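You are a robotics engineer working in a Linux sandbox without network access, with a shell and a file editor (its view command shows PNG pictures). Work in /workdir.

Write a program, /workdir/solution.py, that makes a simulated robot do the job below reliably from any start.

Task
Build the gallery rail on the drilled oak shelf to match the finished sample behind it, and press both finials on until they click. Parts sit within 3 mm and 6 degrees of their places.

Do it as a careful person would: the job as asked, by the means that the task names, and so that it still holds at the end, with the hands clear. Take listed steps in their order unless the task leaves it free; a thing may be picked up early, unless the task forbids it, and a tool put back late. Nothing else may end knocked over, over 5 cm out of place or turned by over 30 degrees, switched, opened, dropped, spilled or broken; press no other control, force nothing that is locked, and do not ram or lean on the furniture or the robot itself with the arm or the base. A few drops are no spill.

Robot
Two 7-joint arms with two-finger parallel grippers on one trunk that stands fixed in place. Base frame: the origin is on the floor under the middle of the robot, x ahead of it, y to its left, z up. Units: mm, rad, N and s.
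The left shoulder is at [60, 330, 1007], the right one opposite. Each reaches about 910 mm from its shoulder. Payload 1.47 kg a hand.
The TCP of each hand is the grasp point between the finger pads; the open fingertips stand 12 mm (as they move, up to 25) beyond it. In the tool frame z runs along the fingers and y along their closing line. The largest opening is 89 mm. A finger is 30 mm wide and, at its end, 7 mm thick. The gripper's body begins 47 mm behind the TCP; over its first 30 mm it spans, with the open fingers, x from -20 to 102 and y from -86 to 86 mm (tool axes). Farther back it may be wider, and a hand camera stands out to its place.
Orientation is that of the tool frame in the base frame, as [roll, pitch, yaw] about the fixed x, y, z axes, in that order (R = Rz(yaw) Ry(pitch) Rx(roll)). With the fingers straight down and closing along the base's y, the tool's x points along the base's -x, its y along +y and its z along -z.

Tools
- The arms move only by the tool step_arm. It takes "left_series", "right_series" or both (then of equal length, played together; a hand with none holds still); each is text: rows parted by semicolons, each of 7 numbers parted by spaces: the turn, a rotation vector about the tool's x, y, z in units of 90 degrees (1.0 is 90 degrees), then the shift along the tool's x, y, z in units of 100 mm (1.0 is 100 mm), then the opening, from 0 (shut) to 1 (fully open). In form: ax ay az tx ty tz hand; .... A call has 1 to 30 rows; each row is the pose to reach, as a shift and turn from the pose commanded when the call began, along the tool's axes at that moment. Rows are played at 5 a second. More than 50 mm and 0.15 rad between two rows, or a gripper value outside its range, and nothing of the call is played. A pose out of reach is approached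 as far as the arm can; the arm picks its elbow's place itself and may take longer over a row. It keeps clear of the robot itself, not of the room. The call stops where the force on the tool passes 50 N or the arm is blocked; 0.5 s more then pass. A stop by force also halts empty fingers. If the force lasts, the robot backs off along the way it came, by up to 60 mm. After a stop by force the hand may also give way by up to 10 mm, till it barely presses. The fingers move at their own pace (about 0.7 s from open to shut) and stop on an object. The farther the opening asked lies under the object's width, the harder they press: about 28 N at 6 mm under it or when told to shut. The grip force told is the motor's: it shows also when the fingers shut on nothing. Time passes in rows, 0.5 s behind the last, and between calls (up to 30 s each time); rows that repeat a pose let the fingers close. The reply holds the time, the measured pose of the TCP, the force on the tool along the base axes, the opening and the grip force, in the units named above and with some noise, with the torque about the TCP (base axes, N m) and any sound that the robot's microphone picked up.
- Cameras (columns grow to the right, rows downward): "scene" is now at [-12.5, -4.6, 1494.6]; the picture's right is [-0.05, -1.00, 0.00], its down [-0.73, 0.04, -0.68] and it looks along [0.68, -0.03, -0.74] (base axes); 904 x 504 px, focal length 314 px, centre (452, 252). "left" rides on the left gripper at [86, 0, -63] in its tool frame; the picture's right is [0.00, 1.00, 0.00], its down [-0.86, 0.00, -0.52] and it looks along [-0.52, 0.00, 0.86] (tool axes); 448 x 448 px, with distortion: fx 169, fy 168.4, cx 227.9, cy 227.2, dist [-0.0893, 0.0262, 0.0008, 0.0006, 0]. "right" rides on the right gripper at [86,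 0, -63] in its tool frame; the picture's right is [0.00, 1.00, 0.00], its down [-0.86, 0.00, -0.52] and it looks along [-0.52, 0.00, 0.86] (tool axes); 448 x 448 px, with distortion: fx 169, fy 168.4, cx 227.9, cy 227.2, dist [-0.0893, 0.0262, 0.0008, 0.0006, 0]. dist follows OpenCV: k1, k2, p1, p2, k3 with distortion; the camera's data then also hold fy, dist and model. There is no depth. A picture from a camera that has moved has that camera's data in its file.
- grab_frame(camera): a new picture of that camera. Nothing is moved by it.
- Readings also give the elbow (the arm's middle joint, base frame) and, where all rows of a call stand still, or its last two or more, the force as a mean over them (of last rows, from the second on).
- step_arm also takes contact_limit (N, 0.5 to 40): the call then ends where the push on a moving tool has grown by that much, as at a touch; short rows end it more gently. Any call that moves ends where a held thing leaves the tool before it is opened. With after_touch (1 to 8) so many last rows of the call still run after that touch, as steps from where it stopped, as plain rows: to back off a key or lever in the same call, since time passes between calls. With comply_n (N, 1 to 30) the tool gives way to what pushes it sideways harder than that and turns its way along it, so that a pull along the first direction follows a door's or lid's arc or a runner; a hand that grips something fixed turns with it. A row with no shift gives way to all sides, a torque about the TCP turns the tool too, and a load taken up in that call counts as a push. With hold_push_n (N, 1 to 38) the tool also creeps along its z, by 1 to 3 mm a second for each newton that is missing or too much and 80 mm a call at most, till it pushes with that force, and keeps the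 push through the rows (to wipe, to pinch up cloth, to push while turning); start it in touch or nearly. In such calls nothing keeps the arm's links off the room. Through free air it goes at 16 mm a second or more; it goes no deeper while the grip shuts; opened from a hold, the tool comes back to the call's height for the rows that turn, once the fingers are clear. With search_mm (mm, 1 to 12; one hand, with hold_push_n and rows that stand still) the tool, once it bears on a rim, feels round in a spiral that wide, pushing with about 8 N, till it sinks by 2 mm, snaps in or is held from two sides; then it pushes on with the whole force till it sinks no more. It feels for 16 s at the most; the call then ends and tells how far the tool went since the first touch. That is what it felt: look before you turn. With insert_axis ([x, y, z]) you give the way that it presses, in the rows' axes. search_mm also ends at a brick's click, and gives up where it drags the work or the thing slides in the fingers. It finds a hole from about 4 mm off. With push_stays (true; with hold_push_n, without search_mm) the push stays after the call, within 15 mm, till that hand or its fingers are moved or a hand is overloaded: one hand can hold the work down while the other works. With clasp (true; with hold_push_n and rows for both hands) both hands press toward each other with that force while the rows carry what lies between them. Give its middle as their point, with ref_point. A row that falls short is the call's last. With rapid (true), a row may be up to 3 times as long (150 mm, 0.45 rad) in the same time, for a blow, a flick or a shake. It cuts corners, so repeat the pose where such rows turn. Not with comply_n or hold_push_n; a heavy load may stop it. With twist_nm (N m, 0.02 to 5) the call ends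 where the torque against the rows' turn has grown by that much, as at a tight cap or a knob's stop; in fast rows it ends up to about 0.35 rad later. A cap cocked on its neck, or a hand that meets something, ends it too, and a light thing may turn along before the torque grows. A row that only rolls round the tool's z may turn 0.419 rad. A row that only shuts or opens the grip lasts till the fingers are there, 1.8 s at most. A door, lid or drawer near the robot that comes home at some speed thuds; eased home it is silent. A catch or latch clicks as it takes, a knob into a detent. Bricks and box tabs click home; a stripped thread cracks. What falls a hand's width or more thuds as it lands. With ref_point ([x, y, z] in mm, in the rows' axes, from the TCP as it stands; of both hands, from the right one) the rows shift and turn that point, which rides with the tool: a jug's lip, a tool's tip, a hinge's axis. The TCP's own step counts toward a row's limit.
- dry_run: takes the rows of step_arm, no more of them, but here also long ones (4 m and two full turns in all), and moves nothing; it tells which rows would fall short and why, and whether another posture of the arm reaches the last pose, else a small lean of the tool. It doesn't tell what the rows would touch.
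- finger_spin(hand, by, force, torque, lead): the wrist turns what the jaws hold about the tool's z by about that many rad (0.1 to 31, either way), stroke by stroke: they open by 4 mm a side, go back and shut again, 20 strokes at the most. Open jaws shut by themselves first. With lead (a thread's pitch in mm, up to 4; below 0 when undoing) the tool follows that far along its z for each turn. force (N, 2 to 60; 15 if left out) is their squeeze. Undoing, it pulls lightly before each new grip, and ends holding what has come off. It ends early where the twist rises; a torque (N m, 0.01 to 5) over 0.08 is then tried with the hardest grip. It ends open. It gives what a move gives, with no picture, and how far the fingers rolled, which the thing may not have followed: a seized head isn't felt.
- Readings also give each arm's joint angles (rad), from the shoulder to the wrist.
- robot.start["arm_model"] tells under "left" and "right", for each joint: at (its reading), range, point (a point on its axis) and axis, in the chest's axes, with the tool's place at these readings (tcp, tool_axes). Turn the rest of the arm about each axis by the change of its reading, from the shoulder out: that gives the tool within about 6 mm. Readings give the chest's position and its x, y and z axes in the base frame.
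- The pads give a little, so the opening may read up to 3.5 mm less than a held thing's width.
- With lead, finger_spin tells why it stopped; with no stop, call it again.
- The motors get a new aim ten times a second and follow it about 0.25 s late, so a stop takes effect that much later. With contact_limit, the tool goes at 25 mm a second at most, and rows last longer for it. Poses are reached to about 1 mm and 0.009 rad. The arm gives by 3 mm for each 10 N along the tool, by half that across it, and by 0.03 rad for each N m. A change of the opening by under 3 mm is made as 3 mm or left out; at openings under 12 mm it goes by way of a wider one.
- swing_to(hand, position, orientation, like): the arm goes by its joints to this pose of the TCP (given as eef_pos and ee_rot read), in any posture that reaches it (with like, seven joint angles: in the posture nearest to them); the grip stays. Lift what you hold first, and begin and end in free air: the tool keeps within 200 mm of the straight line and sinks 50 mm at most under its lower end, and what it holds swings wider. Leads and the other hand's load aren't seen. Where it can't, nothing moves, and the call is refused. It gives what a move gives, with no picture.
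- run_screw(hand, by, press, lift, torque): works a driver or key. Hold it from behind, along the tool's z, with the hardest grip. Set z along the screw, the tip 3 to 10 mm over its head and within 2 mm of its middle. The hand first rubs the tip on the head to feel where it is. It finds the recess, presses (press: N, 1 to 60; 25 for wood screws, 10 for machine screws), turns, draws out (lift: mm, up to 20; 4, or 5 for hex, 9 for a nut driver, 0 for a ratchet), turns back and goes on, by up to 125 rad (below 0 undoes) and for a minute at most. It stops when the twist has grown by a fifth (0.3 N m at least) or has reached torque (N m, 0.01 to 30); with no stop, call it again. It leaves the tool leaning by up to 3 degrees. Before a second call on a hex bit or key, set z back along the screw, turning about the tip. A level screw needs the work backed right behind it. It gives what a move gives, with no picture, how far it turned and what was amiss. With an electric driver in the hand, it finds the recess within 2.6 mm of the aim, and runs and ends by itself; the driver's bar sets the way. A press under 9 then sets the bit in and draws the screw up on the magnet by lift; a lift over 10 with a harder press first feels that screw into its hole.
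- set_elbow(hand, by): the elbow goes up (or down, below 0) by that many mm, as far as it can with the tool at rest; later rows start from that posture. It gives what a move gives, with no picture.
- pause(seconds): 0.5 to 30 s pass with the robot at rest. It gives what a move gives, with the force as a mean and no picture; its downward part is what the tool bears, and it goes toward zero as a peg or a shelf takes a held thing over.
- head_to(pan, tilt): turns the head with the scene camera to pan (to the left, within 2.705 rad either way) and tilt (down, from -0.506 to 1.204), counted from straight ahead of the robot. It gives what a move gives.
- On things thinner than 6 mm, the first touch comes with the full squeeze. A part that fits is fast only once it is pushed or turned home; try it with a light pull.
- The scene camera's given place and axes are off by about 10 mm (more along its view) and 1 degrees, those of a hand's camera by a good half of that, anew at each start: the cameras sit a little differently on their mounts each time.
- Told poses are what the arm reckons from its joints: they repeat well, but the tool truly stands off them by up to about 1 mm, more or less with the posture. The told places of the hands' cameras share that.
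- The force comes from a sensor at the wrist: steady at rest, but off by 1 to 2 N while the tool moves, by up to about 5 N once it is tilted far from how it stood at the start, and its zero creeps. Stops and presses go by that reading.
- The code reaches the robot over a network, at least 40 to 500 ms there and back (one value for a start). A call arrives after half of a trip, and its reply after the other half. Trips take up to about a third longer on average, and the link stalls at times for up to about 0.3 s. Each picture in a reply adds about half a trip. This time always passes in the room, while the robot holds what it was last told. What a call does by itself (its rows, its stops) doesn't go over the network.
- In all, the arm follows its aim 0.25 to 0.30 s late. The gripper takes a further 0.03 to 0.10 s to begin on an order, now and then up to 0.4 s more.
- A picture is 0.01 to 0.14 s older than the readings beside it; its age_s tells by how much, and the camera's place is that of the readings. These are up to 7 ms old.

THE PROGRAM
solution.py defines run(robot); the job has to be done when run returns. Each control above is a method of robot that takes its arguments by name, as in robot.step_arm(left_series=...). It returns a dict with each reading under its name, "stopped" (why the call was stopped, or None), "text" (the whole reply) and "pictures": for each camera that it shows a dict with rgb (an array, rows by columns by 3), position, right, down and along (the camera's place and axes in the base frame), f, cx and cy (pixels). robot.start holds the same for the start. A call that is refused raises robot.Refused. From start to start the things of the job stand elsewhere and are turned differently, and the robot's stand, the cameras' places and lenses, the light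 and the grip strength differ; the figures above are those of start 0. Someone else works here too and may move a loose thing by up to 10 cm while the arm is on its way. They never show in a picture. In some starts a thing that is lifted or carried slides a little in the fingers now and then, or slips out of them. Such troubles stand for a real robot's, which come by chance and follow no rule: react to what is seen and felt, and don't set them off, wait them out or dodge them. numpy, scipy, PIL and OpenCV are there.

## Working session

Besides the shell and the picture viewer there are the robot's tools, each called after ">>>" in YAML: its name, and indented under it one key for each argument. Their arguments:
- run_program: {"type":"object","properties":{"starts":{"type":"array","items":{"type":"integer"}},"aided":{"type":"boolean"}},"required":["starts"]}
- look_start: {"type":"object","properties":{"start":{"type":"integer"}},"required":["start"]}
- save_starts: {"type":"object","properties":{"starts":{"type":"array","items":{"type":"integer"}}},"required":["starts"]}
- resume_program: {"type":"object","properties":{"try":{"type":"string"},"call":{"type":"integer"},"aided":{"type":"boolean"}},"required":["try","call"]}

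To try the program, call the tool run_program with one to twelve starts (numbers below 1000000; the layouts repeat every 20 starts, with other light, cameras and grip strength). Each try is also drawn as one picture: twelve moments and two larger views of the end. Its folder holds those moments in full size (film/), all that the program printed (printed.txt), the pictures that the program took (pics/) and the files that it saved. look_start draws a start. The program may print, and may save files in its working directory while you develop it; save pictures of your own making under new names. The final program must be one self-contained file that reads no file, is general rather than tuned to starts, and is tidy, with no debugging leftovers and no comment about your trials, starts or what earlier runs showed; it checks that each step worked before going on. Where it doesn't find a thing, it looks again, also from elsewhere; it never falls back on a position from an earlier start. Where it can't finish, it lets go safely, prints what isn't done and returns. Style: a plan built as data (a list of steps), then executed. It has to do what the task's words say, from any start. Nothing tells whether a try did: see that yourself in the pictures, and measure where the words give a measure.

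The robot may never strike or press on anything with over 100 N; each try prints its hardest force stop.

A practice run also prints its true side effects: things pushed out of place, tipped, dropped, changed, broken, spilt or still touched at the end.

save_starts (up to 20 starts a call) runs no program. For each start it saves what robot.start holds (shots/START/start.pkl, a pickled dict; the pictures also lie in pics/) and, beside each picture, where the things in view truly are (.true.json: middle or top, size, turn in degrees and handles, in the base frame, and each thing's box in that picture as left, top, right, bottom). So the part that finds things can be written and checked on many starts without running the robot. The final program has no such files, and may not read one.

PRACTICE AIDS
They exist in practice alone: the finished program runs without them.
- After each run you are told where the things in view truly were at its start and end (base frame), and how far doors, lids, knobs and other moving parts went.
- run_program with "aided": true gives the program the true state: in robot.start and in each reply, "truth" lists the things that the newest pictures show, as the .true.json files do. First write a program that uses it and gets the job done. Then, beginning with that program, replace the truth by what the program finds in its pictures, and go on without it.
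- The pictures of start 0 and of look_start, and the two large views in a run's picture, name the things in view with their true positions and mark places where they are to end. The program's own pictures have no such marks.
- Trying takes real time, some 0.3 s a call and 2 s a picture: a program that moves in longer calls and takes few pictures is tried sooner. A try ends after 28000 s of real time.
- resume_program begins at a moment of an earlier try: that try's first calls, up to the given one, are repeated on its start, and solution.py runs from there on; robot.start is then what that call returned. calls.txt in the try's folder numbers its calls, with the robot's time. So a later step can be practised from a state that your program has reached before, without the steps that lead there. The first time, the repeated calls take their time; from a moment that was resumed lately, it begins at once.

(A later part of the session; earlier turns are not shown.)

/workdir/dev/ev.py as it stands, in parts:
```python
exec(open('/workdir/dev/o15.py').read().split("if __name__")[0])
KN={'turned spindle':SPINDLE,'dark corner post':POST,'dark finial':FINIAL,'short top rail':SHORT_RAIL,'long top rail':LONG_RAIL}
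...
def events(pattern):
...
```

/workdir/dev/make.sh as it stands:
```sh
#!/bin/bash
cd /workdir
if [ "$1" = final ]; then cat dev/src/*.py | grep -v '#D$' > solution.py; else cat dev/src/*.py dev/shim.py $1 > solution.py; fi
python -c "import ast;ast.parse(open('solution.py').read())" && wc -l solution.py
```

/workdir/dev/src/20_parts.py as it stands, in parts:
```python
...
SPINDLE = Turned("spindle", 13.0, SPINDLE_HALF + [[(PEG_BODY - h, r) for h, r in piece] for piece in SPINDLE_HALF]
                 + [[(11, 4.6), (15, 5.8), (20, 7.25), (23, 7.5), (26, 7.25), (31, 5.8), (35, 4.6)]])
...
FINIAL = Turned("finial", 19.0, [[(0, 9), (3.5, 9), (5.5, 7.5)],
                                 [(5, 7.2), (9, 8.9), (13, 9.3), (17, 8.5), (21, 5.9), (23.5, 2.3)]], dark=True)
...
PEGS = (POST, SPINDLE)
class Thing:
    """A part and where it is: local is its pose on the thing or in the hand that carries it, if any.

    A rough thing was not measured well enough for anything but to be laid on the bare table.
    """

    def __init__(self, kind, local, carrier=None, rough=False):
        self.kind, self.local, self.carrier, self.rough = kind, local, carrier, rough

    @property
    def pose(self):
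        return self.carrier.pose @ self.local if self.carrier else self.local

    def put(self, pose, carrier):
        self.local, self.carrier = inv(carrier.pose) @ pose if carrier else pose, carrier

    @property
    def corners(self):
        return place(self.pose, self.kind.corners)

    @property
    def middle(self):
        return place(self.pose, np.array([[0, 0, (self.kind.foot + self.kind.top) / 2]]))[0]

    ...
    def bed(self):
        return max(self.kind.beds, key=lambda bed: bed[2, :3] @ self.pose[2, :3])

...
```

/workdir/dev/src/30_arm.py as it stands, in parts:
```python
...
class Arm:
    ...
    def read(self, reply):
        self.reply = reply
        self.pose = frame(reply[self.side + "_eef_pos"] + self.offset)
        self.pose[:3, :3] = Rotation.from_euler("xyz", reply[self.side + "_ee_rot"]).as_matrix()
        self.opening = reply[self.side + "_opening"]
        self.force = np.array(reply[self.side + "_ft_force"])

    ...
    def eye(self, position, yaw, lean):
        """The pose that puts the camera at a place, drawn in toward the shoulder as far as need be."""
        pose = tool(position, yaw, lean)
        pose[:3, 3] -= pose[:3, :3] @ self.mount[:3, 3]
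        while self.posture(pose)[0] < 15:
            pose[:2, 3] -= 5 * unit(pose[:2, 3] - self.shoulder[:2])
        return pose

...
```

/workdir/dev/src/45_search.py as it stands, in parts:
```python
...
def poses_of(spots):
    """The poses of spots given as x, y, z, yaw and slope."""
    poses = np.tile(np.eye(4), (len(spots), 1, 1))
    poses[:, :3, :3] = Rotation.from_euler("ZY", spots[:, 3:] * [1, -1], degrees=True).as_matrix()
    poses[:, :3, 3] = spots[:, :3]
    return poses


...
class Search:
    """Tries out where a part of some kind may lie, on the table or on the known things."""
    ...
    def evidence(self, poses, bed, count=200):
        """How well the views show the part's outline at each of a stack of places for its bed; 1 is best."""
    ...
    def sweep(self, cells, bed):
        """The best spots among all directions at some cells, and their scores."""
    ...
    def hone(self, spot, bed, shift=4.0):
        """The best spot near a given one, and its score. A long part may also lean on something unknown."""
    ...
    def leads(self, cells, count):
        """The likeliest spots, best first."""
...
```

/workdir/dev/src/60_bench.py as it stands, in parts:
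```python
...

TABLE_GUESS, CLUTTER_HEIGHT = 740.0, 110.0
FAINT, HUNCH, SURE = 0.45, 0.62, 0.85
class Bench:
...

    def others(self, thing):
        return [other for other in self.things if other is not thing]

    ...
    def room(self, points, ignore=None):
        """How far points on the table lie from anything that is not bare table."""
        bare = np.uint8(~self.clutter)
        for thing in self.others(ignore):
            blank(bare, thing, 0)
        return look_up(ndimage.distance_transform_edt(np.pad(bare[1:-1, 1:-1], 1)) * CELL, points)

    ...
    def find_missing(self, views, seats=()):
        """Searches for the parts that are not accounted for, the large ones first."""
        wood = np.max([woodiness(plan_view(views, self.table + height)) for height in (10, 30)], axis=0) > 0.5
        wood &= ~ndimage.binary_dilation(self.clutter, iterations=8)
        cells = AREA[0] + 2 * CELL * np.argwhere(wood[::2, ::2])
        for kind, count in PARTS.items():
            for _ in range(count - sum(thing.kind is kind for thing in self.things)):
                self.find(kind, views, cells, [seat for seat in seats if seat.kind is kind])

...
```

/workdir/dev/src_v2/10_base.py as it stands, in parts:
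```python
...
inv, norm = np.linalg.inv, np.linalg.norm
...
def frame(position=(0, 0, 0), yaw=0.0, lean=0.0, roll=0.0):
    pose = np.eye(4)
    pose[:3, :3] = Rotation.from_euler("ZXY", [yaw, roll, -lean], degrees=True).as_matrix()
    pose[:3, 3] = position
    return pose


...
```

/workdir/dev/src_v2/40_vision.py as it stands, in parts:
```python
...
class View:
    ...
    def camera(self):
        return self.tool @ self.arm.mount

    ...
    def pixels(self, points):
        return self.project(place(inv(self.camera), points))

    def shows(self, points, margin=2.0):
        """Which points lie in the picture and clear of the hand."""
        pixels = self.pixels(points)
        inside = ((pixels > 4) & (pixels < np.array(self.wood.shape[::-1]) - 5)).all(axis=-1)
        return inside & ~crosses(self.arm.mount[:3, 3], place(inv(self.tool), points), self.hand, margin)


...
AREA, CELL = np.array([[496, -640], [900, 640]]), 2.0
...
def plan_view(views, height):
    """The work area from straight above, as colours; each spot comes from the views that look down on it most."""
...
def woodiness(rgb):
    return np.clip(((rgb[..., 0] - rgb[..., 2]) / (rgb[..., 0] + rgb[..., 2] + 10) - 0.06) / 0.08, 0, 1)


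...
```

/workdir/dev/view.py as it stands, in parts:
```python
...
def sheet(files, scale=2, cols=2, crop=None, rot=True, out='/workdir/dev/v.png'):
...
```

```bash
cd /workdir; cat dev/off.py | head -40; dev/make.sh >/dev/null; cd dev; time python ev.py '02[34]*'; cat /workdir/runs/024_start94/printed.txt; grep -n "TROUBLE\|FOUND\|lead \|clear away\|laid\|DEV DROP\|gripped" /workdir/runs/024_start94/log.txt | sed 's/  */ /g' | cut -c1-200 | tail -70
```

```text
import sys,glob,pickle,time
sys.path.insert(0,'/workdir/dev')
src=''.join(open(f).read() for f in sorted(glob.glob('/workdir/dev/src/*.py')))
exec(compile(src+open('/workdir/dev/shim.py').read(),'core','exec'))
from PIL import Image, ImageDraw
np.set_printoptions(precision=2,suppress=True,linewidth=170)
class FakeRobot:
    def __init__(s,start): s.start=start
S0=pickle.load(open('/workdir/shots/0/start.pkl','rb'))
class Run:
    def __init__(s,d):
        s.d=d; s.arms={}; s.raw={}
        for f in sorted(glob.glob(d+'/v*.pkl')):
            r=pickle.load(open(f,'rb')); n=int(f[-7:-4]); s.raw[n]=r
            side=list(r['pictures'])[0]
            if side!='scene' and side not in s.arms:
                st=dict(r['state']); st['pictures']=r['pictures']; st['arm_model']=S0['arm_model']
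                s.arms[side]=Arm(FakeRobot(st),side)
    def side(s,n): return list(s.raw[n]['pictures'])[0]
    def view(s,n):
        r=s.raw[n]; a=s.arms[s.side(n)]; a.read(r['state']); return View(a,r['pictures'][a.side])
    def truth(s,n=0):
        T=s.raw[n]['truth']; return T['things'] if isinstance(T,dict) else T
def draw(view,things,others=(),scale=2,crop=None,span=2):
    im=Image.fromarray(np.clip(view.rgb*1.4,0,255).astype(np.uint8))
    l,t=0,0
    if crop is not None:
        l,t=int(crop[0]),int(crop[1]); im=im.crop(tuple(int(c) for c in crop))
    im=im.resize((im.width*scale,im.height*scale),Image.BICUBIC); D=ImageDraw.Draw(im)
    for th in things:
        m=find_edges(view,th,th.pose,[o for o in others if o is not th],span)
        if m is None: continue
        for p,n,o,c in zip(m.pixels,m.normals,m.offsets,m.clear):
            q=(p-[l,t]+0.5)*scale; D.ellipse([q[0]-.8,q[1]-.8,q[0]+.8,q[1]+.8],fill=(0,255,255) if c else (255,0,0))
            if c and scale>3:
                q=(p+n*o-[l,t]+0.5)*scale; D.point([q[0],q[1]],fill=(255,255,0))
    return im
def sheet(ims,cols,out='/workdir/dev/v.png'):
    w=max(i.width for i in ims); h=max(i.height for i in ims)
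    W=Image.new('RGB',(w*min(cols,len(ims)),h*((len(ims)+cols-1)//cols)))
023_start41 108 dark finial [644.0, -184.0, 749.0] 88 -48.0
023_start41 148 dark finial [646.0, 345.0, 749.0] 89 179.0
023_start41 161 dark finial [647.0, 349.0, 749.0] 89 177.0
023_start41 174 dark finial [649.0, 351.0, 749.0] 89 178.0
023_start42 82 short top rail [738.0, 32.0, 768.0] 0 -88.0
023_start43 37 turned spindle [678.0, -222.0, 748.0] 90 -134.0
023_start43 98 short top rail [755.0, -266.0, 747.0] 0 -91.0
023_start43 98 short top rail [749.0, -301.0, 755.0] 13 -68.0
023_start47 37 turned spindle [741.0, 223.0, 748.0] 90 -104.0
023_start47 70 turned spindle [666.0, 99.0, 769.0] 90 -83.0
023_start47 96 turned spindle [710.0, 89.0, 769.0] 90 -64.0
023_start47 176 short top rail [563.0, -338.0, 747.0] 0 -22.0
023_start47 176 dark finial [525.0, -276.0, 752.0] 0 -85.0
023_start48 53 turned spindle [598.0, 250.0, 748.0] 90 159.0
023_start48 66 turned spindle [604.0, -47.0, 748.0] 90 -163.0
023_start48 96 dark corner post [632.0, 170.0, 780.0] 0 -111.0
023_start50 94 dark finial [858.0, 324.0, 752.0] 0 -8.0
023_start50 107 dark finial [896.0, 311.0, 749.0] 89 -171.0
023_start50 122 dark finial [845.0, 326.0, 752.0] 0 -22.0
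023_start50 140 dark finial [857.0, 325.0, 752.0] 0 -4.0
023_start54 97 short top rail [747.0, -301.0, 747.0] 0 -92.0
023_start54 131 short top rail [738.0, 181.0, 819.0] 4 100.0
023_start54 131 dark finial [879.0, -220.0, 752.0] 0 -23.0
023_start55 75 turned spindle [811.0, 279.0, 784.0] 0 -132.0
023_start55 102 dark corner post [563.0, 449.0, 750.0] 90 132.0
023_start55 119 short top rail [680.0, -243.0, 747.0] 0 -76.0
024_start61 87 long top rail [646.0, 92.0, 749.0] 0 -90.0
024_start63 47 dark corner post [837.0, -246.0, 750.0] 90 89.0
024_start63 156 dark finial [522.0, -270.0, 749.0] 88 -39.0
024_start65 45 dark corner post [549.0, -111.0, 750.0] 90 171.0
024_start65 85 turned spindle [745.0, 170.0, 784.0] 0 -100.0
024_start68 37 turned spindle [700.0, 77.0, 769.0] 90 158.0
024_start68 81 turned spindle [548.0, 317.0, 748.0] 90 155.0
024_start70 37 dark corner post [707.0, 178.0, 771.0] 90 11.0
024_start70 97 short top rail [699.0, -327.0, 747.0] 0 -80.0
024_start70 129 dark finial [807.0, -225.0, 749.0] 88 -33.0
024_start71 73 dark corner post [672.0, 365.0, 768.0] 90 126.0
024_start71 90 dark corner post [608.0, 275.0, 750.0] 90 -126.0
024_start71 116 short top rail [747.0, -322.0, 747.0] 0 -95.0
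024_start71 139 long top rail [683.0, -10.0, 814.0] 0 -90.0
024_start74 57 dark corner post [589.0, 319.0, 750.0] 90 -85.0
024_start74 150 dark finial [614.0, -315.0, 749.0] 88 126.0
024_start94 41 dark corner post [905.0, -240.0, 750.0] 90 64.0
024_start94 76 turned spindle [809.0, -36.0, 769.0] 90 -99.0
024_start94 139 turned spindle [810.0, -36.0, 769.0] 90 -98.0
{('spindle', 5): 19, ('post', 2): 20, ('finial', 1): 7}
Mishap: the post slipped out of the fingers.
Mishap: the spindle slipped out of the fingers.
Mishap: the spindle is not where it was.
Mishap: the fingers did not get hold of the spindle.
Mishap: the fingers did not get hold of the spindle.
Mishap: the fingers did not get hold of the spindle.
Mishap: the fingers did not get hold of the spindle.
Mishap: the fingers did not get hold of the spindle.
Mishap: the fingers did not get hold of the spindle.
Mishap: the fingers did not get hold of the spindle.
Not done: stand a spindle.
Not done: stand a spindle.
Not done: stand a spindle.
Not done: stand a spindle.
Not done: stand a spindle.
Not done: stand a post.
Not done: stand a spindle.
Not done: lay a short rail.
Not done: lay a short rail.
Not done: lay the long rail.
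Not done: press the long rail down.
Not done: press the long rail down.
Not done: set a finial on its post.
Not done: press a finial home.
Not done: set a finial on its post.
Not done: press a finial home.
Not done: press a short rail down.
Not done: press a short rail down.
62:[c140 v47 t262] lead post 0.63 [ 844.09 -193.02 757.15 144.08 32. ] -> 0.29 [ 871.99 -218.05 750.4 ] [-1. 0. 0.] rough
64:[c146 v50 t269] lead post 0.63 [ 904.17 -239.84 740.98 335.87 1.01] -> 1.00 [ 905.42 -240.29 750.63] [-1. 0. -0.] 
65:[c146 v50 t269] FOUND post [ 905.42 -240.29 750.63] None
68:[c156 v51 t292] gripped 19.10 [-0.2 -0.3 0. ] [-0.02 0.13 -0.11 0.1 -0.13 -0.01]
79:[c183 v55 t335] gripped 19.70 [ 0.5 -0.2 -0.2] [-0.15 -0.2 0.31 0.01 0.27 -0.12]
92:[c217 v59 t389] gripped 12.80 [ 0.2 -0.3 -0.6] [-0.65 0.28 0.88 -0.16 0.02 0.09]
112:[c259 v63 t469] gripped 12.80 [-0.3 -0.1 -0.2] [ 0.2 0.05 0.35 -0.05 -0.08 0.09]
123:[c287 v67 t531] gripped 12.80 [ 0.4 -0.4 -0.8] [ 0.14 -0.22 0.1 0.27 -0.09 0.07]
125:[c289 v67 t537] TROUBLE the spindle slipped out of the fingers
147:[c321 v79 t593] lead spindle 0.97 [556.08 623.64 740.4 166.58 0. ] -> 0.29 [556.83 624.42 773.4 ] [0. 0. 1.] rough
149:[c327 v82 t600] lead spindle 0.96 [781.95 595.75 740.4 4.76 0. ] -> 0.34 [790.01 604.82 773.4 ] [0. 0. 1.] rough
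151:[c333 v85 t608] lead spindle 0.74 [662.6 430.54 758.72 140.51 0. ] -> 1.00 [667.87 421.89 773.4 ] [ 0. -0. 1.] 
152:[c333 v85 t608] FOUND spindle [667.87 421.89 773.4 ] None
155:[c335 v86 t629] TROUBLE the spindle is not where it was
177:[c367 v98 t683] lead spindle 0.97 [493.54 564.98 740.4 26.55 0. ] -> 0.53 [479.52 550.5 773.4 ] [0. 0. 1.] rough
179:[c373 v101 t691] lead spindle 0.93 [720.82 537.95 740.4 97.39 0. ] -> 0.28 [720.94 545.14 773.4 ] [0. 0. 1.] rough
181:[c379 v104 t698] lead spindle 0.73 [741.69 615.49 740.4 139.91 0. ] -> 0.37 [727.19 618.73 773.4 ] [0. 0. 1.] rough
183:[c385 v107 t705] lead spindle 0.71 [716.15 628.21 740.41 104.31 0.9 ] -> 0.46 [704.16 655.54 773.4 ] [0. 0. 1.] rough
184:[c385 v107 t705] FOUND spindle [479.52 550.5 773.4 ] None
185:[c385 v107 t705] ===== clear away 1.15 left [479.52 550.5 773.4 ] [43.23 -0. 0. ] grip [ 0. 0. 17.08] 31.00 -> [555. 425. 773.4] [-0. 0. 0.]
186:[c392 v108 t723] gripped 0.00 [-0.6 0.1 0.4] [ 0.19 -0.09 0.58 -0.02 -0. 0.03]
187:[c392 v108 t723] TROUBLE the fingers did not get hold of the spindle
209:[c424 v120 t776] lead spindle 0.97 [526.32 591.76 740.4 10.04 0. ] -> 0.28 [530.51 597.7 773.4 ] [0. 0. 1.] rough
211:[c430 v123 t784] lead spindle 0.95 [750.74 566.66 740.4 34.58 0. ] -> 0.49 [745.17 552.02 747.9 ] [-1. 0. 0.] rough
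213:[c436 v126 t791] lead spindle 0.74 [774.35 583.98 740.4 48.94 0. ] -> 0.37 [768.94 555.93 747.9 ] [-1. 0. 0.] rough
214:[c444 v129 t803] lead spindle 0.67 [ 733.02 -190.78 761.52 27.79 0. ] -> 0.64 [ 730.46 -197.49 794.52] [0. 0. 1.] rough
215:[c444 v129 t803] FOUND spindle [ 730.46 -197.49 794.52] None
216:[c444 v129 t803] ===== clear away 0.64 right [ 730.46 -197.49 794.52] [38.36 15. 0. ] grip [-6.49 0. 20.11] 31.00 -> [ 615. -150. 773.4] [-30. 15. 0.]
217:[c451 v130 t820] gripped 0.00 [-0.7 -1.1 -0.6] [-0.44 0.41 -0.01 0.01 -0.22 0.08]
218:[c451 v130 t820] TROUBLE the fingers did not get hold of the spindle
240:[c483 v142 t876] lead spindle 0.97 [556. 620.92 740.4 1.59 0. ] -> 0.34 [555.84 624.96 773.4 ] [0. 0. 1.] rough
242:[c489 v145 t884] lead spindle 0.96 [781.75 596.36 740.4 170.41 0. ] -> 0.35 [790.91 605.73 773.4 ] [0. 0. 1.] rough
244:[c495 v148 t891] lead spindle 0.75 [662.52 432.09 758.72 137.25 0. ] -> 0.50 [666.43 423.83 791.72] [0. 0. 1.] rough
246:[c501 v151 t898] lead spindle 0.65 [732.88 415.79 758.72 33.53 0. ] -> 0.44 [742.35 420.18 791.72] [0. 0. 1.] rough
247:[c501 v151 t898] FOUND spindle [666.43 423.83 791.72] None
248:[c501 v151 t898] ===== clear away 0.82 left [666.43 423.83 791.72] [149.8 -15. 0. ] grip [ 6.49 0. 20.11] 31.00 -> [595. 425. 773.4] [ 30. -15. 0.]
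249:[c508 v152 t920] gripped 0.00 [-0.1 0.1 0.1] [ 0.69 0.26 -0.36 -0.04 -0.13 -0.03]
250:[c508 v152 t920] TROUBLE the fingers did not get hold of the spindle
272:[c540 v164 t975] lead spindle 0.97 [496. 564. 740.4 18.18 0. ] -> 0.49 [506.39 553.33 747.9 ] [-1. 0. 0.] rough
274:[c546 v167 t983] lead spindle 0.92 [722.65 537.17 740.4 120.18 0. ] -> 0.38 [720.43 552.3 747.92] [-1. 0. 0.03] rough
276:[c552 v170 t991] lead spindle 0.75 [743.86 614.26 740.4 136.61 0. ] -> 0.37 [761.8 593.99 773.4 ] [0. 0. 1.] rough
278:[c558 v173 t998] lead spindle 0.72 [744.77 553.89 740.4 47.91 0. ] -> 0.43 [738.47 555.26 747.9 ] [-1. 0. 0.] rough
279:[c558 v173 t998] FOUND spindle [506.39 553.33 747.9 ] None
280:[c558 v173 t998] ===== clear away 1.67 left [506.39 553.33 747.9 ] [ 3.14 -0. 0. ] grip [-19.58 0. 23. ] 31.00 -> [575. 425. 747.9] [-0. 0. 0.]
281:[c565 v174 t1011] gripped 0.00 [0.1 0.2 0.1] [ 0.19 0.34 -0.22 -0.09 -0. 0.22]
282:[c565 v174 t1011] TROUBLE the fingers did not get hold of the spindle
304:[c597 v186 t1065] lead spindle 0.97 [526.06 590.51 740.4 6.5 0. ] -> 0.32 [532.07 599.31 773.4 ] [0. 0. 1.] rough
306:[c603 v189 t1073] lead spindle 0.95 [751.06 564.95 740.4 4.55 0. ] -> 0.54 [728.78 552.04 747.9 ] [-1. 0. 0.] rough
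308:[c609 v192 t1080] lead spindle 0.76 [774.57 583.69 740.4 55.78 0. ] -> 0.29 [777.49 579.56 773.4 ] [0. 0. 1.] rough
310:[c615 v195 t1088] lead spindle 0.62 [667.63 255.69 758.72 54.87 0. ] -> 0.56 [666.73 248.03 791.72] [0. 0. 1.] rough
311:[c615 v195 t1088] FOUND spindle [666.73 248.03 791.72] None
312:[c615 v195 t1088] ===== clear away 0.74 left [666.73 248.03 791.72] [28.09 -0. 0. ] grip [ 0. 0. 17.08] 31.00 -> [595. 250. 773.4] [-0. -0. 0.]
313:[c622 v196 t1106] gripped 0.00 [-0.2 0.1 -0.1] [ 0.46 -0.29 0.3 -0.21 0.11 0.01]
314:[c622 v196 t1106] TROUBLE the fingers did not get hold of the spindle
336:[c654 v208 t1160] lead spindle 0.97 [555.59 622.7 740.4 18.32 0. ] -> 0.40 [573.18 623.06 773.4 ] [0. 0. 1.] rough
338:[c660 v211 t1168] lead spindle 0.96 [781.08 597.32 740.4 150.98 0. ] -> 0.34 [792.21 585.24 773.4 ] [0. 0. 1.] rough
340:[c666 v214 t1175] lead spindle 0.73 [663.1 431.03 758.72 139.31 0. ] -> 0.52 [666.19 424.19 791.72] [0. 0. 1.] rough
341:[c674 v217 t1186] lead spindle 0.66 [ 724.16 -193.56 761.52 71.05 0. ] -> 0.59 [ 735.77 -199.62 794.52] [0. 0. 1.] rough
342:[c674 v217 t1186] FOUND spindle [ 735.77 -199.62 794.52] None
343:[c674 v217 t1186] ===== clear away 0.68 right [ 735.77 -199.62 794.52] [60.39 15. 0. ] grip [-6.49 -0. 20.11] 31.00 -> [ 615. -150. 773.4] [-30. 15. 0.]
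344:[c681 v218 t1204] gripped 0.00 [ 0. -2.4 -0.8] [-0.5 0.17 -0.64 -0.04 -0.27 0.28]
345:[c681 v218 t1204] TROUBLE the fingers did not get hold of the spindle
367:[c713 v230 t1257] lead spindle 0.97 [496. 564. 740.4 18.18 0. ] -> 0.55 [480.79 546.85 773.4 ] [0. 0. 1.] rough
369:[c719 v233 t1265] lead spindle 0.94 [722.09 538.63 740.4 35.4 0. ] -> 0.48 [741.95 552.18 747.9 ] [-1. 0. 0.] rough
371:[c725 v236 t1273] lead spindle 0.74 [744.46 615.66 740.4 132.37 0. ] -> 0.36 [728.14 621.83 773.4 ] [0. 0. 1.] rough
373:[c731 v239 t1279] lead spindle 0.73 [744.69 554.98 740.4 55.27 0. ] -> 0.43 [736.27 555.5 747.9 ] [-1. 0. 0.] rough
374:[c731 v239 t1279] FOUND spindle [741.95 552.18 747.9 ] None
375:[c731 v239 t1279] ===== clear away 2.04 left [741.95 552.18 747.9 ] [ 7.59 15. 0. ] grip [-22.61 0. 16.51] 31.00 -> [595. 425. 747.9] [60. 15. 0.]
376:[c738 v240 t1293] gripped 0.00 [ 0. 0.2 -0.5] [-0.11 0.03 0.7 -0.2 0.01 -0.03]
377:[c738 v240 t1293] TROUBLE the fingers did not get hold of the spindle
real	0m9.317s
user	0m9.262s
sys	0m0.215s
```

```bash
cd /workdir/dev; cat > o17.py <<'EOF'
exec(open('/workdir/dev/ev.py').read().split("if __name__")[0].replace("exec(open('/workdir/dev/o15.py').read().split(\"","#",0)) if False else None
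EOF
cat > evlib.py <<'EOF'
_s=open('/workdir/dev/ev.py').read()
exec(_s[:_s.rindex("if __name__")])
EOF
cat > o17.py <<'EOF'
exec(open('/workdir/dev/evlib.py').read())
ims=[];done=set()
for d,v,b,V,u in events(sys.argv[1]):
    if d in done: continue
    done.add(d)
    rgb=plan_view(V,b.table)
    im=np.clip(rgb*1.4,0,255); im[b.clutter]=im[b.clutter]*[1,0.6,1]
    im=Image.fromarray(im.astype(np.uint8)[::-1,::-1]); ImageDraw.Draw(im).text((2,2),d[-7:]+' rack %s shelf %s'%(b.rack.middle.round(),b.shelf.middle.round()),fill=(255,255,0)); ims.append(im)
sheet(ims,2)
EOF
python o17.py '024*'
```

```text
(no output)
```

View /workdir/dev/v.png

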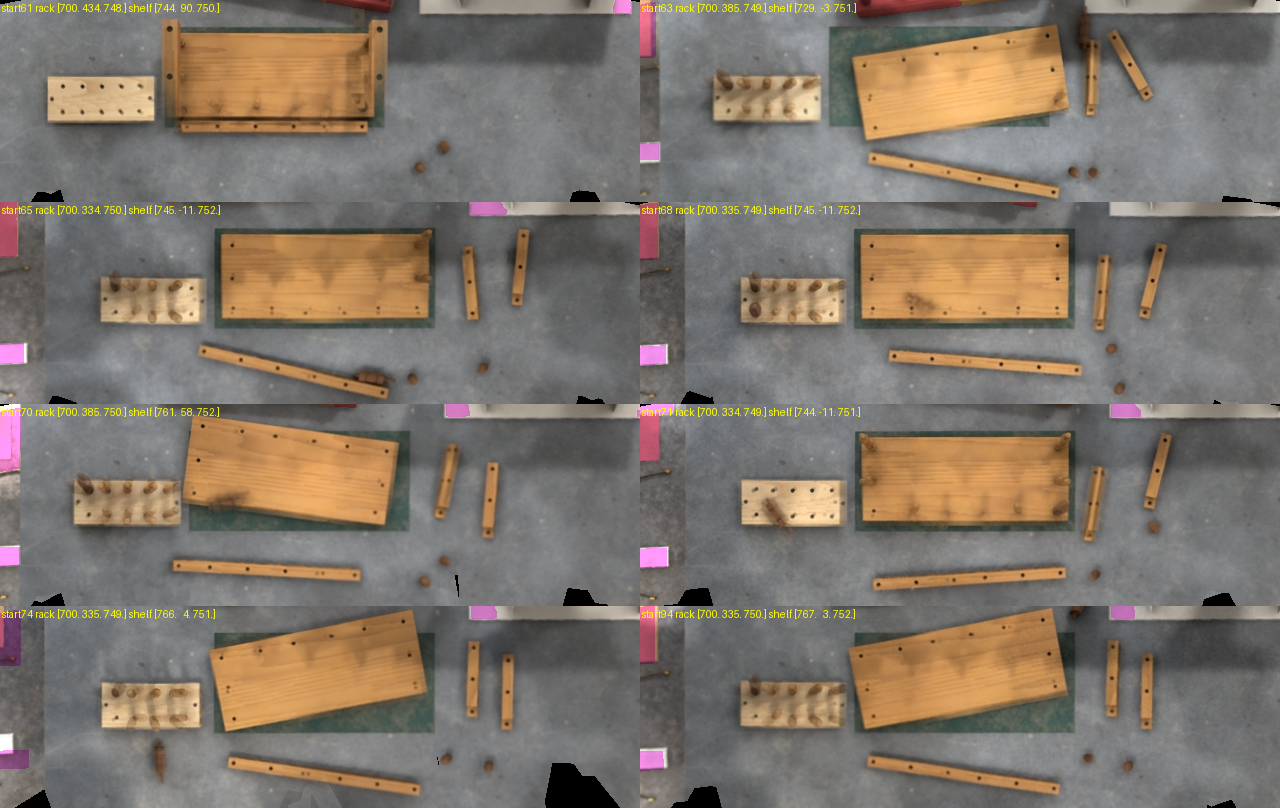

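```bash
cd /workdir; diff <(cat dev/src_v2/20_parts.py dev/src_v2/45_search.py dev/src_v2/50_grips.py) <(cat dev/src/20_parts.py dev/src/45_search.py dev/src/50_grips.py); grep -h "Mishap" runs/02[34]*/printed.txt | sort | uniq -c | sort -rn; grep -n "TROUBLE\|FOUND\|lead \|clear away\|laid\|DEV DROP" runs/023_start55/log.txt | sed 's/  */ /g' | cut -c1-200 | head -20
```

```text
45c45
<     Its beds are the ways it can rest on a flat top, as poses over the origin with its length along x.
---
>     Its beds are the ways it can rest on a flat top, as poses over the origin: standing, and lying along x.
59c59
<         self.beds = [lying] if self.foot < 0 else [frame(), lying]
---
>         self.beds = [frame((0, 0, -self.foot)), lying]
312c312
<         """The best spot near a given one, and its score."""
---
>         """The best spot near a given one, and its score. A long part may also lean on something unknown."""
316c316
<         spots = spot[None]
---
>         spots, every = spot[None], 1 if self.kind is FINIAL or bed[2, 2] * self.kind.round > 0.5 else 2
321c321
<             spots[::2] = resting[::2]
---
>             spots[::every] = resting[::every]
330,333c330,336
<         spots, found = self.sweep(cells, self.kind.beds[0]), []
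<         while len(spots) and len(found) < 3 * count:
<             found.append(max((self.hone(spots[0], bed) for bed in self.kind.beds[:2]), key=lambda lead: lead[0]))
<             spots = spots[norm(spots[:, :2] - spots[0, :2], axis=1) > self.length / 4]
---
>         first, second, found = *self.kind.beds[:2], []
>         for beds, tries in (([first], count), ([second], 3 * count)) if self.kind in PEGS else (([first, second], 3 * count),):
>             spots = self.sweep(cells, beds[0])
>             for _ in range(tries):
>                 if len(spots):
>                     found.append(max((self.hone(spots[0], bed) for bed in beds), key=lambda lead: lead[0]))
>                     spots = spots[norm(spots[:, :2] - spots[0, :2], axis=1) > self.length / 4]
415a419,425
> 
> 
> def readings(thing):
>     """A lying spindle has its top at whichever end suits."""
>     if thing.kind is not SPINDLE or thing.upright:
>         return [thing]
>     return [thing, Thing(SPINDLE, frame(thing.middle, 180) @ frame(-thing.middle) @ thing.pose)]
     16 Mishap: the fingers did not get hold of the spindle.
     11 Mishap: the spindle slipped out of the fingers.
      9 Mishap: the post slipped out of the fingers.
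      9 Mishap: no way to stand a post.
      9 Mishap: no way to lay the long rail.
      7 Mishap: the short rail slipped out of the fingers.
      6 Mishap: the shelf is not where it was.
      6 Mishap: the finial slipped out of the fingers.
      4 Mishap: the long rail slipped out of the fingers.
      3 Mishap: the spindle is not where it was.
      3 Mishap: the fingers did not get hold of the finial.
      1 Mishap: the short rail is not where it was.
      1 Mishap: the right arm did not get where it was sent.
      1 Mishap: the post would not go onto its place.
      1 Mishap: the post is not where it was.
      1 Mishap: the long rail stands proud.
      1 Mishap: the finial did not stay where it was put.
8:[c38 v15 t86] lead long rail 0.98 [560.23 92.92 741.63 80.08 0. ] -> 1.00 [560.64 92.53 749.11] [-0. -0. 1.] 
9:[c38 v15 t86] FOUND long rail [560.64 92.53 749.11] None
11:[c46 v18 t106] lead short rail 0.98 [ 725.62 -280.08 741.63 17.68 0. ] -> 1.00 [ 724.79 -281.92 748.67] [ 0. -0. 1.] 
12:[c46 v18 t106] FOUND short rail [ 724.79 -281.92 748.67] None
14:[c52 v21 t120] lead short rail 0.98 [ 745.46 -198.13 741.63 13.54 0. ] -> 1.00 [ 745.15 -197.73 748.69] [0. 0. 1.] 
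15:[c52 v21 t120] FOUND short rail [ 745.15 -197.73 748.69] None
17:[c58 v24 t132] lead finial 0.63 [895.58 -12.79 745.98 15.47 36.57] -> 0.54 [881.45 -18.7 753.38] [0. 0. 1.] rough
19:[c64 v27 t143] lead finial 0.61 [ 598.17 -181.23 741.63 44.38 0. ] -> 1.00 [ 598.36 -181.63 750.93] [-1. 0. 0.] 
20:[c64 v27 t143] FOUND finial [ 598.36 -181.63 750.93] None
21:[c70 v30 t156] lead finial 0.63 [895.58 -12.79 745.98 15.47 36.57] -> 0.49 [879.07 -18.12 749.42] [0.26 0. 0.96] rough
23:[c76 v33 t166] lead finial 0.57 [ 566.11 -236.48 741.63 49.38 0. ] -> 1.00 [ 566.25 -235.41 754.47] [-0. -0. 1.] 
24:[c76 v33 t166] FOUND finial [ 566.25 -235.41 754.47] None
127:[c302 v66 t587] DEV DROP after row 1
128:[c303 v66 t590] TROUBLE the spindle slipped out of the fingers
147:[c335 v78 t653] lead spindle 0.49 [687.47 521.01 760.06 166.03 0. ] -> 0.45 [685.67 523.6 767.57] [-1. 0. 0.01] rough
148:[c341 v81 t661] lead spindle 0.47 [713.77 522.18 760.06 23.42 0. ] -> 0.49 [715.94 524.06 767.56] [-1. 0. 0.] rough
149:[c347 v84 t671] lead spindle 0.45 [683.88 24.87 763.85 90.64 0.63] -> 0.42 [680.31 39.46 771.2 ] [-1. 0. 0.] rough
150:[c347 v84 t671] FOUND spindle [811.66 277.57 786.52] seat
177:[c408 v93 t778] DEV DROP after row 7
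178:[c409 v93 t782] TROUBLE the post slipped out of the fingers
```

```bash
cd /workdir; cp -r dev/src dev/src_v3; python - <<'EOF'
import re
def sub(f,a,b):
    s=open('dev/src/'+f).read(); assert s.count(a)==1,(f,a,s.count(a)); open('dev/src/'+f,'w').write(s.replace(a,b))
sub('20_parts.py',"as poses over the origin: standing, and lying along x.","as poses over the origin with its length along x.")
sub('20_parts.py',"self.beds = [frame((0, 0, -self.foot)), lying]","self.beds = [lying] if self.foot < 0 else [frame(), lying]")
sub('45_search.py',"1 if self.kind is FINIAL or bed[2, 2] * self.kind.round > 0.5 else 2","1 if self.kind is FINIAL else 2")
sub('45_search.py',"""        first, second, found = *self.kind.beds[:2], []
        for beds, tries in (([first], count), ([second], 3 * count)) if self.kind in PEGS else (([first, second], 3 * count),):
            spots = self.sweep(cells, beds[0])
            for _ in range(tries):
                if len(spots):
                    found.append(max((self.hone(spots[0], bed) for bed in beds), key=lambda lead: lead[0]))
                    spots = spots[norm(spots[:, :2] - spots[0, :2], axis=1) > self.length / 4]
""","""        spots, found = self.sweep(cells, self.kind.beds[0]), []
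        while len(spots) and len(found) < 3 * count:
            found.append(max((self.hone(spots[0], bed) for bed in self.kind.beds[:2]), key=lambda lead: lead[0]))
            spots = spots[norm(spots[:, :2] - spots[0, :2], axis=1) > self.length / 4]
""")
sub('60_bench.py',"""    def others(self, thing):""","""    @property
    def open_table(self):
        \"\"\"The chart of where parts can lie: off the clutter, and short of the table's end beyond the rack.\"\"\"
        return ~self.clutter & (np.arange(*AREA[:, 1], CELL) < self.rack.middle[1] + TABLE_END)

    def others(self, thing):""")
sub('60_bench.py',"TABLE_GUESS, CLUTTER_HEIGHT = 740.0, 110.0","TABLE_GUESS, TABLE_END, CLUTTER_HEIGHT = 740.0, 210.0, 110.0")
sub('60_bench.py',"bare = np.uint8(~self.clutter)","bare = np.uint8(self.open_table)")
sub('60_bench.py',"wood &= ~ndimage.binary_dilation(self.clutter, iterations=8)","wood &= ndimage.binary_erosion(self.open_table, iterations=8, border_value=1)")
EOF
cd dev; cat > o18.py <<'EOF'
exec(open('/workdir/dev/evlib.py').read())
def cells_of(b,views):
    wood = np.max([woodiness(plan_view(views, b.table + height)) for height in (10, 30)], axis=0) > 0.5
    wood &= ndimage.binary_erosion(b.open_table, iterations=8, border_value=1)
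    return AREA[0] + 2 * CELL * np.argwhere(wood[::2, ::2])
if __name__=='__main__':
  for d,v,b,V,u in events(sys.argv[1]):
    if len(sys.argv)>2 and sys.argv[2] not in u['name']: continue
    t=time.time(); k=KN[u['name']]
    L=Search(k,V,b.things,b.table).leads(cells_of(b,V),4)
    print(d[-7:],v,k.name,u['centre'],u['tilt'],'|',' '.join('%.2f%s'%(s,'*' if norm(p[:2]-u['centre'][:2])<12 else '(%d,%d)'%tuple(p[:2])) for s,p in L),'%.0fs'%(time.time()-t),flush=True)
EOF
python o18.py '023*' > /tmp/a.txt & python o18.py '024*' > /tmp/b.txt; wait; cat /tmp/a.txt /tmp/b.txt
```

```text
start41 108 finial [644.0, -184.0, 749.0] 88 | 0.55* 0.35(677,282) 0.31(683,124) 0.31(675,199) 8s
start41 148 finial [646.0, 345.0, 749.0] 89 | 0.61* 0.33(674,-90) 0.33(678,270) 0.32(681,123) 6s
start41 161 finial [647.0, 349.0, 749.0] 89 | 0.68* 0.38(674,-100) 0.33(675,202) 0.32(678,272) 6s
start41 174 finial [649.0, 351.0, 749.0] 89 | 0.57* 0.31(681,275) 0.31(685,-88) 0.30(683,195) 6s
start42 82 short rail [738.0, 32.0, 768.0] 0 | 0.93* 0.63(604,160) 0.62(600,134) 0.60(834,633) 9s
start43 37 spindle [678.0, -222.0, 748.0] 90 | 0.84* 0.64(689,-234) 0.52(686,471) 0.50(712,472) 9s
start43 98 short rail [755.0, -266.0, 747.0] 0 | 0.92(751,-301) 0.84* 0.71(733,-307) 0.44(816,-92) 12s
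start43 98 short rail [749.0, -301.0, 755.0] 13 | 0.92* 0.84(755,-263) 0.71(733,-307) 0.44(816,-92) 11s
start47 37 spindle [741.0, 223.0, 748.0] 90 | 0.73* 0.52(713,422) 0.50(684,421) 0.48(662,265) 9s
start47 70 spindle [666.0, 99.0, 769.0] 90 | 0.75* 0.56(663,265) 0.50(662,280) 0.49(685,421) 10s
start47 96 spindle [710.0, 89.0, 769.0] 90 | 0.69* 0.52(661,266) 0.50(662,281) 0.49(662,318) 9s
start47 176 short rail [563.0, -338.0, 747.0] 0 | 0.97* 0.82(560,-354) 0.73(577,-247) 0.69(574,-317) 10s
start47 176 finial [525.0, -276.0, 752.0] 0 | 0.52* 0.34(633,-216) 0.32(680,136) 0.31(552,-32) 6s
start48 53 spindle [598.0, 250.0, 748.0] 90 | 0.96* 0.51(556,-232) 0.49(711,422) 0.46(662,353) 9s
start48 66 spindle [604.0, -47.0, 748.0] 90 | 0.80* 0.58(563,-228) 0.49(672,-208) 0.48(589,-77) 9s
start48 96 post [632.0, 170.0, 780.0] 0 | 0.30(583,-86) 0.30(584,-46) 0.30(590,25) 0.30(758,-388) 11s
start50 94 finial [858.0, 324.0, 752.0] 0 | 0.72* 0.38(791,-126) 0.36(667,-120) 0.36(740,-126) 8s
start50 107 finial [896.0, 311.0, 749.0] 89 | 0.70* 0.35(846,230) 0.34(870,199) 0.32(863,212) 6s
start50 122 finial [845.0, 326.0, 752.0] 0 | 0.72* 0.35(883,291) 0.33(719,-116) 0.33(859,-33) 8s
start50 140 finial [857.0, 325.0, 752.0] 0 | 0.72* 0.39(670,-119) 0.36(878,199) 0.36(860,217) 7s
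start54 97 short rail [747.0, -301.0, 747.0] 0 | 0.91* 0.65(804,-304) 0.43(835,-8) 0.43(590,96) 11s
start54 131 short rail [738.0, 181.0, 819.0] 4 | 0.55(889,-126) 0.49* 0.45(851,103) 0.44(871,-7) 7s
start54 131 finial [879.0, -220.0, 752.0] 0 | 0.86* 0.35(737,-191) 0.34(796,194) 0.32(835,157) 9s
start55 75 spindle [811.0, 279.0, 784.0] 0 | 0.49(688,521) 0.47(713,522) 0.45(684,25) 0.44(687,-79) 7s
start55 102 post [563.0, 449.0, 750.0] 90 | 0.67* 0.58(573,457) 0.30(568,79) 0.30(551,17) 10s
start55 119 short rail [680.0, -243.0, 747.0] 0 | 0.98* 0.57(857,13) 0.39(555,9) 0.38(692,-37) 7s
start61 87 long rail [646.0, 92.0, 749.0] 0 | 0.98* 0.84(646,127) 0.49(651,309) 0.40(883,636) 11s
start63 47 post [837.0, -246.0, 750.0] 90 | 0.58* 0.30(556,-32) 0.30(560,2) 0.30(566,34) 11s
start63 156 finial [522.0, -270.0, 749.0] 88 | 0.64* 0.36(766,193) 0.30(786,38) 0.30(836,-162) 10s
start65 45 post [549.0, -111.0, 750.0] 90 | 0.35* 0.30(540,-85) 0.30(547,-41) 0.30(561,15) 14s
start65 85 spindle [745.0, 170.0, 784.0] 0 | 0.61(546,-123) 0.48(713,-206) 0.47(667,276) 0.46(691,-208) 9s
start68 37 spindle [700.0, 77.0, 769.0] 90 | 0.65* 0.54(676,71) 0.51(662,267) 0.50(676,85) 9s
start68 81 spindle [548.0, 317.0, 748.0] 90 | 0.98* 0.71(699,76) 0.56(675,69) 0.49(728,355) 7s
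start70 37 post [707.0, 178.0, 771.0] 90 | 0.80* 0.30(572,-8) 0.30(569,33) 0.30(572,46) 13s
start70 97 short rail [699.0, -327.0, 747.0] 0 | 0.97* 0.70(683,-329) 0.54(894,-25) 0.40(566,41) 11s
start70 129 finial [807.0, -225.0, 749.0] 88 | 0.67* 0.30(836,-123) 0.30(823,-37) 0.30(839,228) 11s
start71 73 post [672.0, 365.0, 768.0] 90 | 0.89* 0.73(682,371) 0.30(566,-67) 0.30(564,-55) 13s
start71 90 post [608.0, 275.0, 750.0] 90 | 0.66* 0.55(596,281) 0.34(531,15) 0.30(557,-3) 12s
start71 116 short rail [747.0, -322.0, 747.0] 0 | 0.98* 0.85(849,-202) 0.71(764,-319) 0.45(568,-105) 6s
start71 139 long rail [683.0, -10.0, 814.0] 0 | 0.60* 0.56(693,65) 0.35(860,-684) 0.34(785,0) 11s
start74 57 post [589.0, 319.0, 750.0] 90 | 0.75* 0.31(563,-87) 0.30(567,-22) 0.30(565,-59) 13s
start74 150 finial [614.0, -315.0, 749.0] 88 | 0.62* 0.31(796,196) 0.30(733,186) 0.30(844,51) 9s
start94 41 post [905.0, -240.0, 750.0] 90 | 0.63* 0.30(567,-21) 0.30(560,-46) 0.30(547,-133) 11s
start94 76 spindle [809.0, -36.0, 769.0] 90 | 0.53(725,-199) 0.52(837,-14) 0.46(831,56) 0.45(667,409) 10s
start94 139 spindle [810.0, -36.0, 769.0] 90 | 0.53(839,-14) 0.49(844,-25) 0.47(733,-367) 0.46(832,51) 7s
```

```bash
cd /workdir/dev; cat > o19.py <<'EOF'
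exec(open('/workdir/dev/evlib.py').read())
ims=[]
for d,v,b,V,u in events(sys.argv[1]):
    if v!=int(sys.argv[2]): continue
    c=np.array(u['centre'])
    for W in sorted(V,key=lambda W:norm(W.camera[:3,3]-c))[:6]:
        p=W.pixels(c[None])[0]
        if not W.shows(c[None])[0]: continue
        box=tuple(int(x) for x in (p[0]-50,p[1]-50,p[0]+50,p[1]+50))
        for img in (np.clip(W.rgb*1.4,0,255), np.clip(np.log(np.maximum(W.wood,0)+15)*300-1200,0,255)):
            im=Image.fromarray(img.astype(np.uint8)).convert('RGB').crop(box).rotate(180).resize((300,300),Image.BICUBIC); ImageDraw.Draw(im).text((2,2),str(W.camera[:3,3].round()),fill=(0,255,255)); ims.append(im)
    break
sheet(ims,4)
EOF
python o19.py '024_start94' 76
```

```text
(no output)
```

View /workdir/dev/v.png

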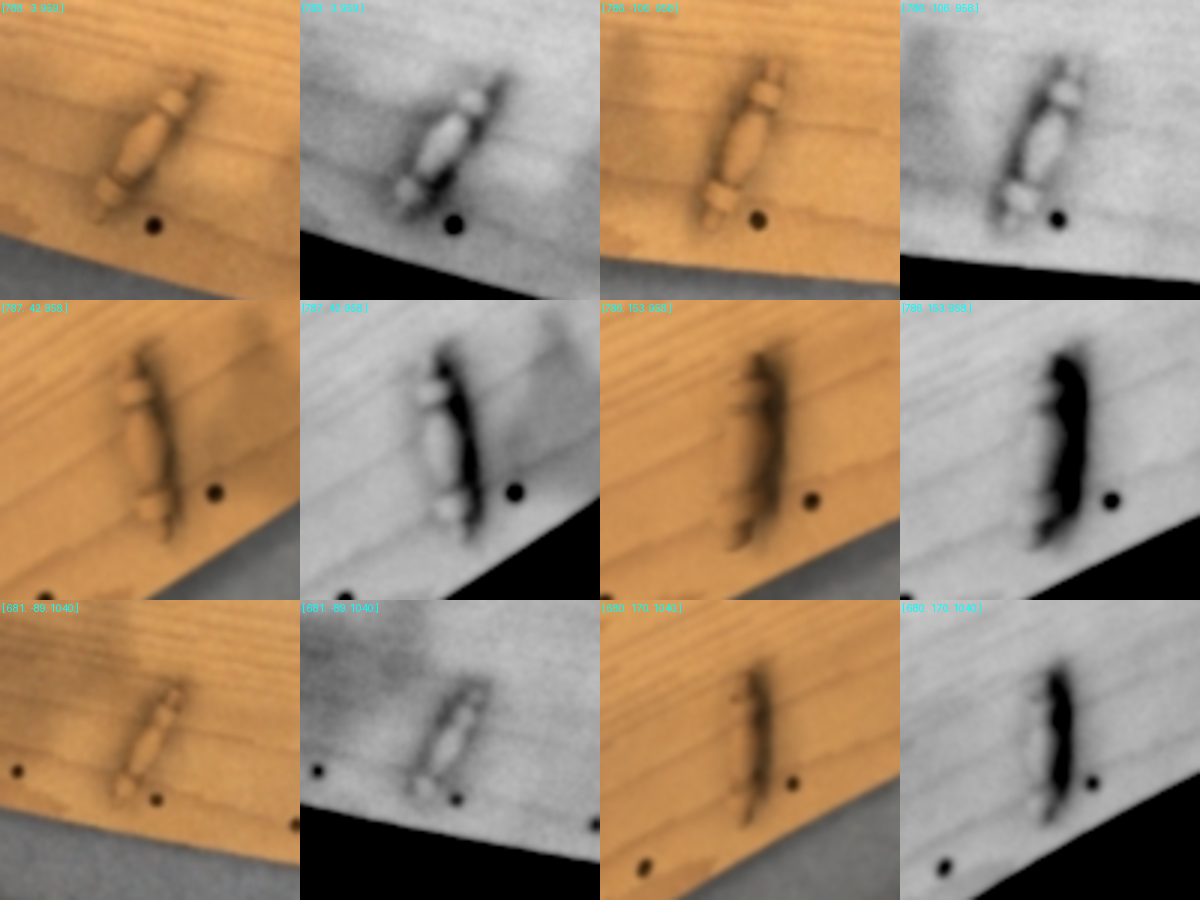

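```bash
cd /workdir/dev; cat > o20.py <<'EOF'
_s=open('/workdir/dev/o18.py').read(); exec(_s[:_s.rindex("if __name__")])
for pat in sys.argv[1:]:
  for d,v,b,V,u in events(pat):
    if 'spindle' not in u['name'] or u['centre'][2]<760 or u['tilt']<45: continue
    k=SPINDLE; S=Search(k,V,b.things,b.table); bed=k.beds[0]
    res=[S.hone(np.array([*u['centre'][:2],761,y,0.]),bed,2) for y in range(0,180,20)]
    s,p=max(res,key=lambda r:r[0]); print(d[-7:],v,u['centre'],'%.2f'%s,p, 'coarse %.2f'%S.evidence(poses_of(p[None]),bed,36)[0])
    sp=S.sweep(cells_of(b,V),bed); sc=S.evidence(poses_of(sp),bed,36); near=np.where(norm(sp[:,:2]-u['centre'][:2],axis=1)<8)[0]
    print('   sweep ranks',near[:5],sc[near[:5]],'top',sc[:3],sc[[100,1000,2999]])
    print('   per sight',[ (s_.eye.round().tolist(), round(float(Search.evidence(type('X',(),dict(kind=k,sights=[s_]))(),poses_of(p[None]),bed)[0]),2)) for s_ in S.sights if norm(s_.eye-p[:3])<330])
EOF
python o20.py '024_start94' '024_start68' '023_start47'
```

```text
start94 76 [809.0, -36.0, 769.0] 0.46 [808.98 -36.84 762.06  -8.22   0.5 ] coarse 0.46
   sweep ranks [95] [0.37] top [0.47 0.46 0.46] [0.37 0.31 0.29]
   per sight [([787.0, 42.0, 958.0], 0.33), ([786.0, 153.0, 958.0], 0.01), ([788.0, 3.0, 959.0], 0.52), ([786.0, -106.0, 958.0], 0.38), ([681.0, -89.0, 1040.0], 0.35)]
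start94 139 [810.0, -36.0, 769.0] 0.44 [809.31 -36.86 762.77  -8.6   -0.96] coarse 0.44
   sweep ranks [163] [0.35] top [0.46 0.46 0.46] [0.37 0.31 0.29]
   per sight [([786.0, 42.0, 956.0], 0.32), ([786.0, 152.0, 956.0], 0.02), ([786.0, 1.0, 956.0], 0.52), ([786.0, -109.0, 957.0], 0.35), ([680.0, -90.0, 1040.0], 0.29)]
start68 37 [700.0, 77.0, 769.0] 0.66 [700.31  76.39 761.97  68.27  -0.11] coarse 0.67
   sweep ranks [  2   7 246 366] [0.5  0.47 0.34 0.33] top [0.52 0.51 0.5 ] [0.38 0.3  0.28]
   per sight [([744.0, 7.0, 955.0], 0.63), ([744.0, 120.0, 956.0], 0.62), ([701.0, 334.0, 956.0], 0.3), ([640.0, 130.0, 1041.0], 0.18), ([744.0, -28.0, 955.0], 0.55), ([745.0, -139.0, 955.0], 0.36)]
start47 70 [666.0, 99.0, 769.0] 0.75 [666.1   99.45 761.85   6.99  -0.36] coarse 0.73
   sweep ranks [0 1 2 3 7] [0.67 0.64 0.59 0.58 0.54] top [0.67 0.64 0.59] [0.39 0.31 0.29]
   per sight [([739.0, -7.0, 956.0], 0.57), ([739.0, 103.0, 956.0], 0.81), ([719.0, 355.0, 957.0], 0.3), ([680.0, 170.0, 1040.0], 0.62), ([738.0, -46.0, 957.0], 0.35), ([739.0, -157.0, 956.0], 0.3)]
start47 96 [710.0, 89.0, 769.0] 0.69 [711.66  89.82 761.66  25.38   0.61] coarse 0.67
   sweep ranks [  0  11  22 161 189] [0.48 0.43 0.41 0.34 0.34] top [0.48 0.47 0.46] [0.36 0.3  0.28]
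   per sight [([697.0, -48.0, 954.0], 0.45), ([697.0, 62.0, 955.0], 0.73), ([679.0, 315.0, 955.0], 0.36), ([600.0, 90.0, 1040.0], 0.45), ([697.0, -85.0, 956.0], 0.44)]
```

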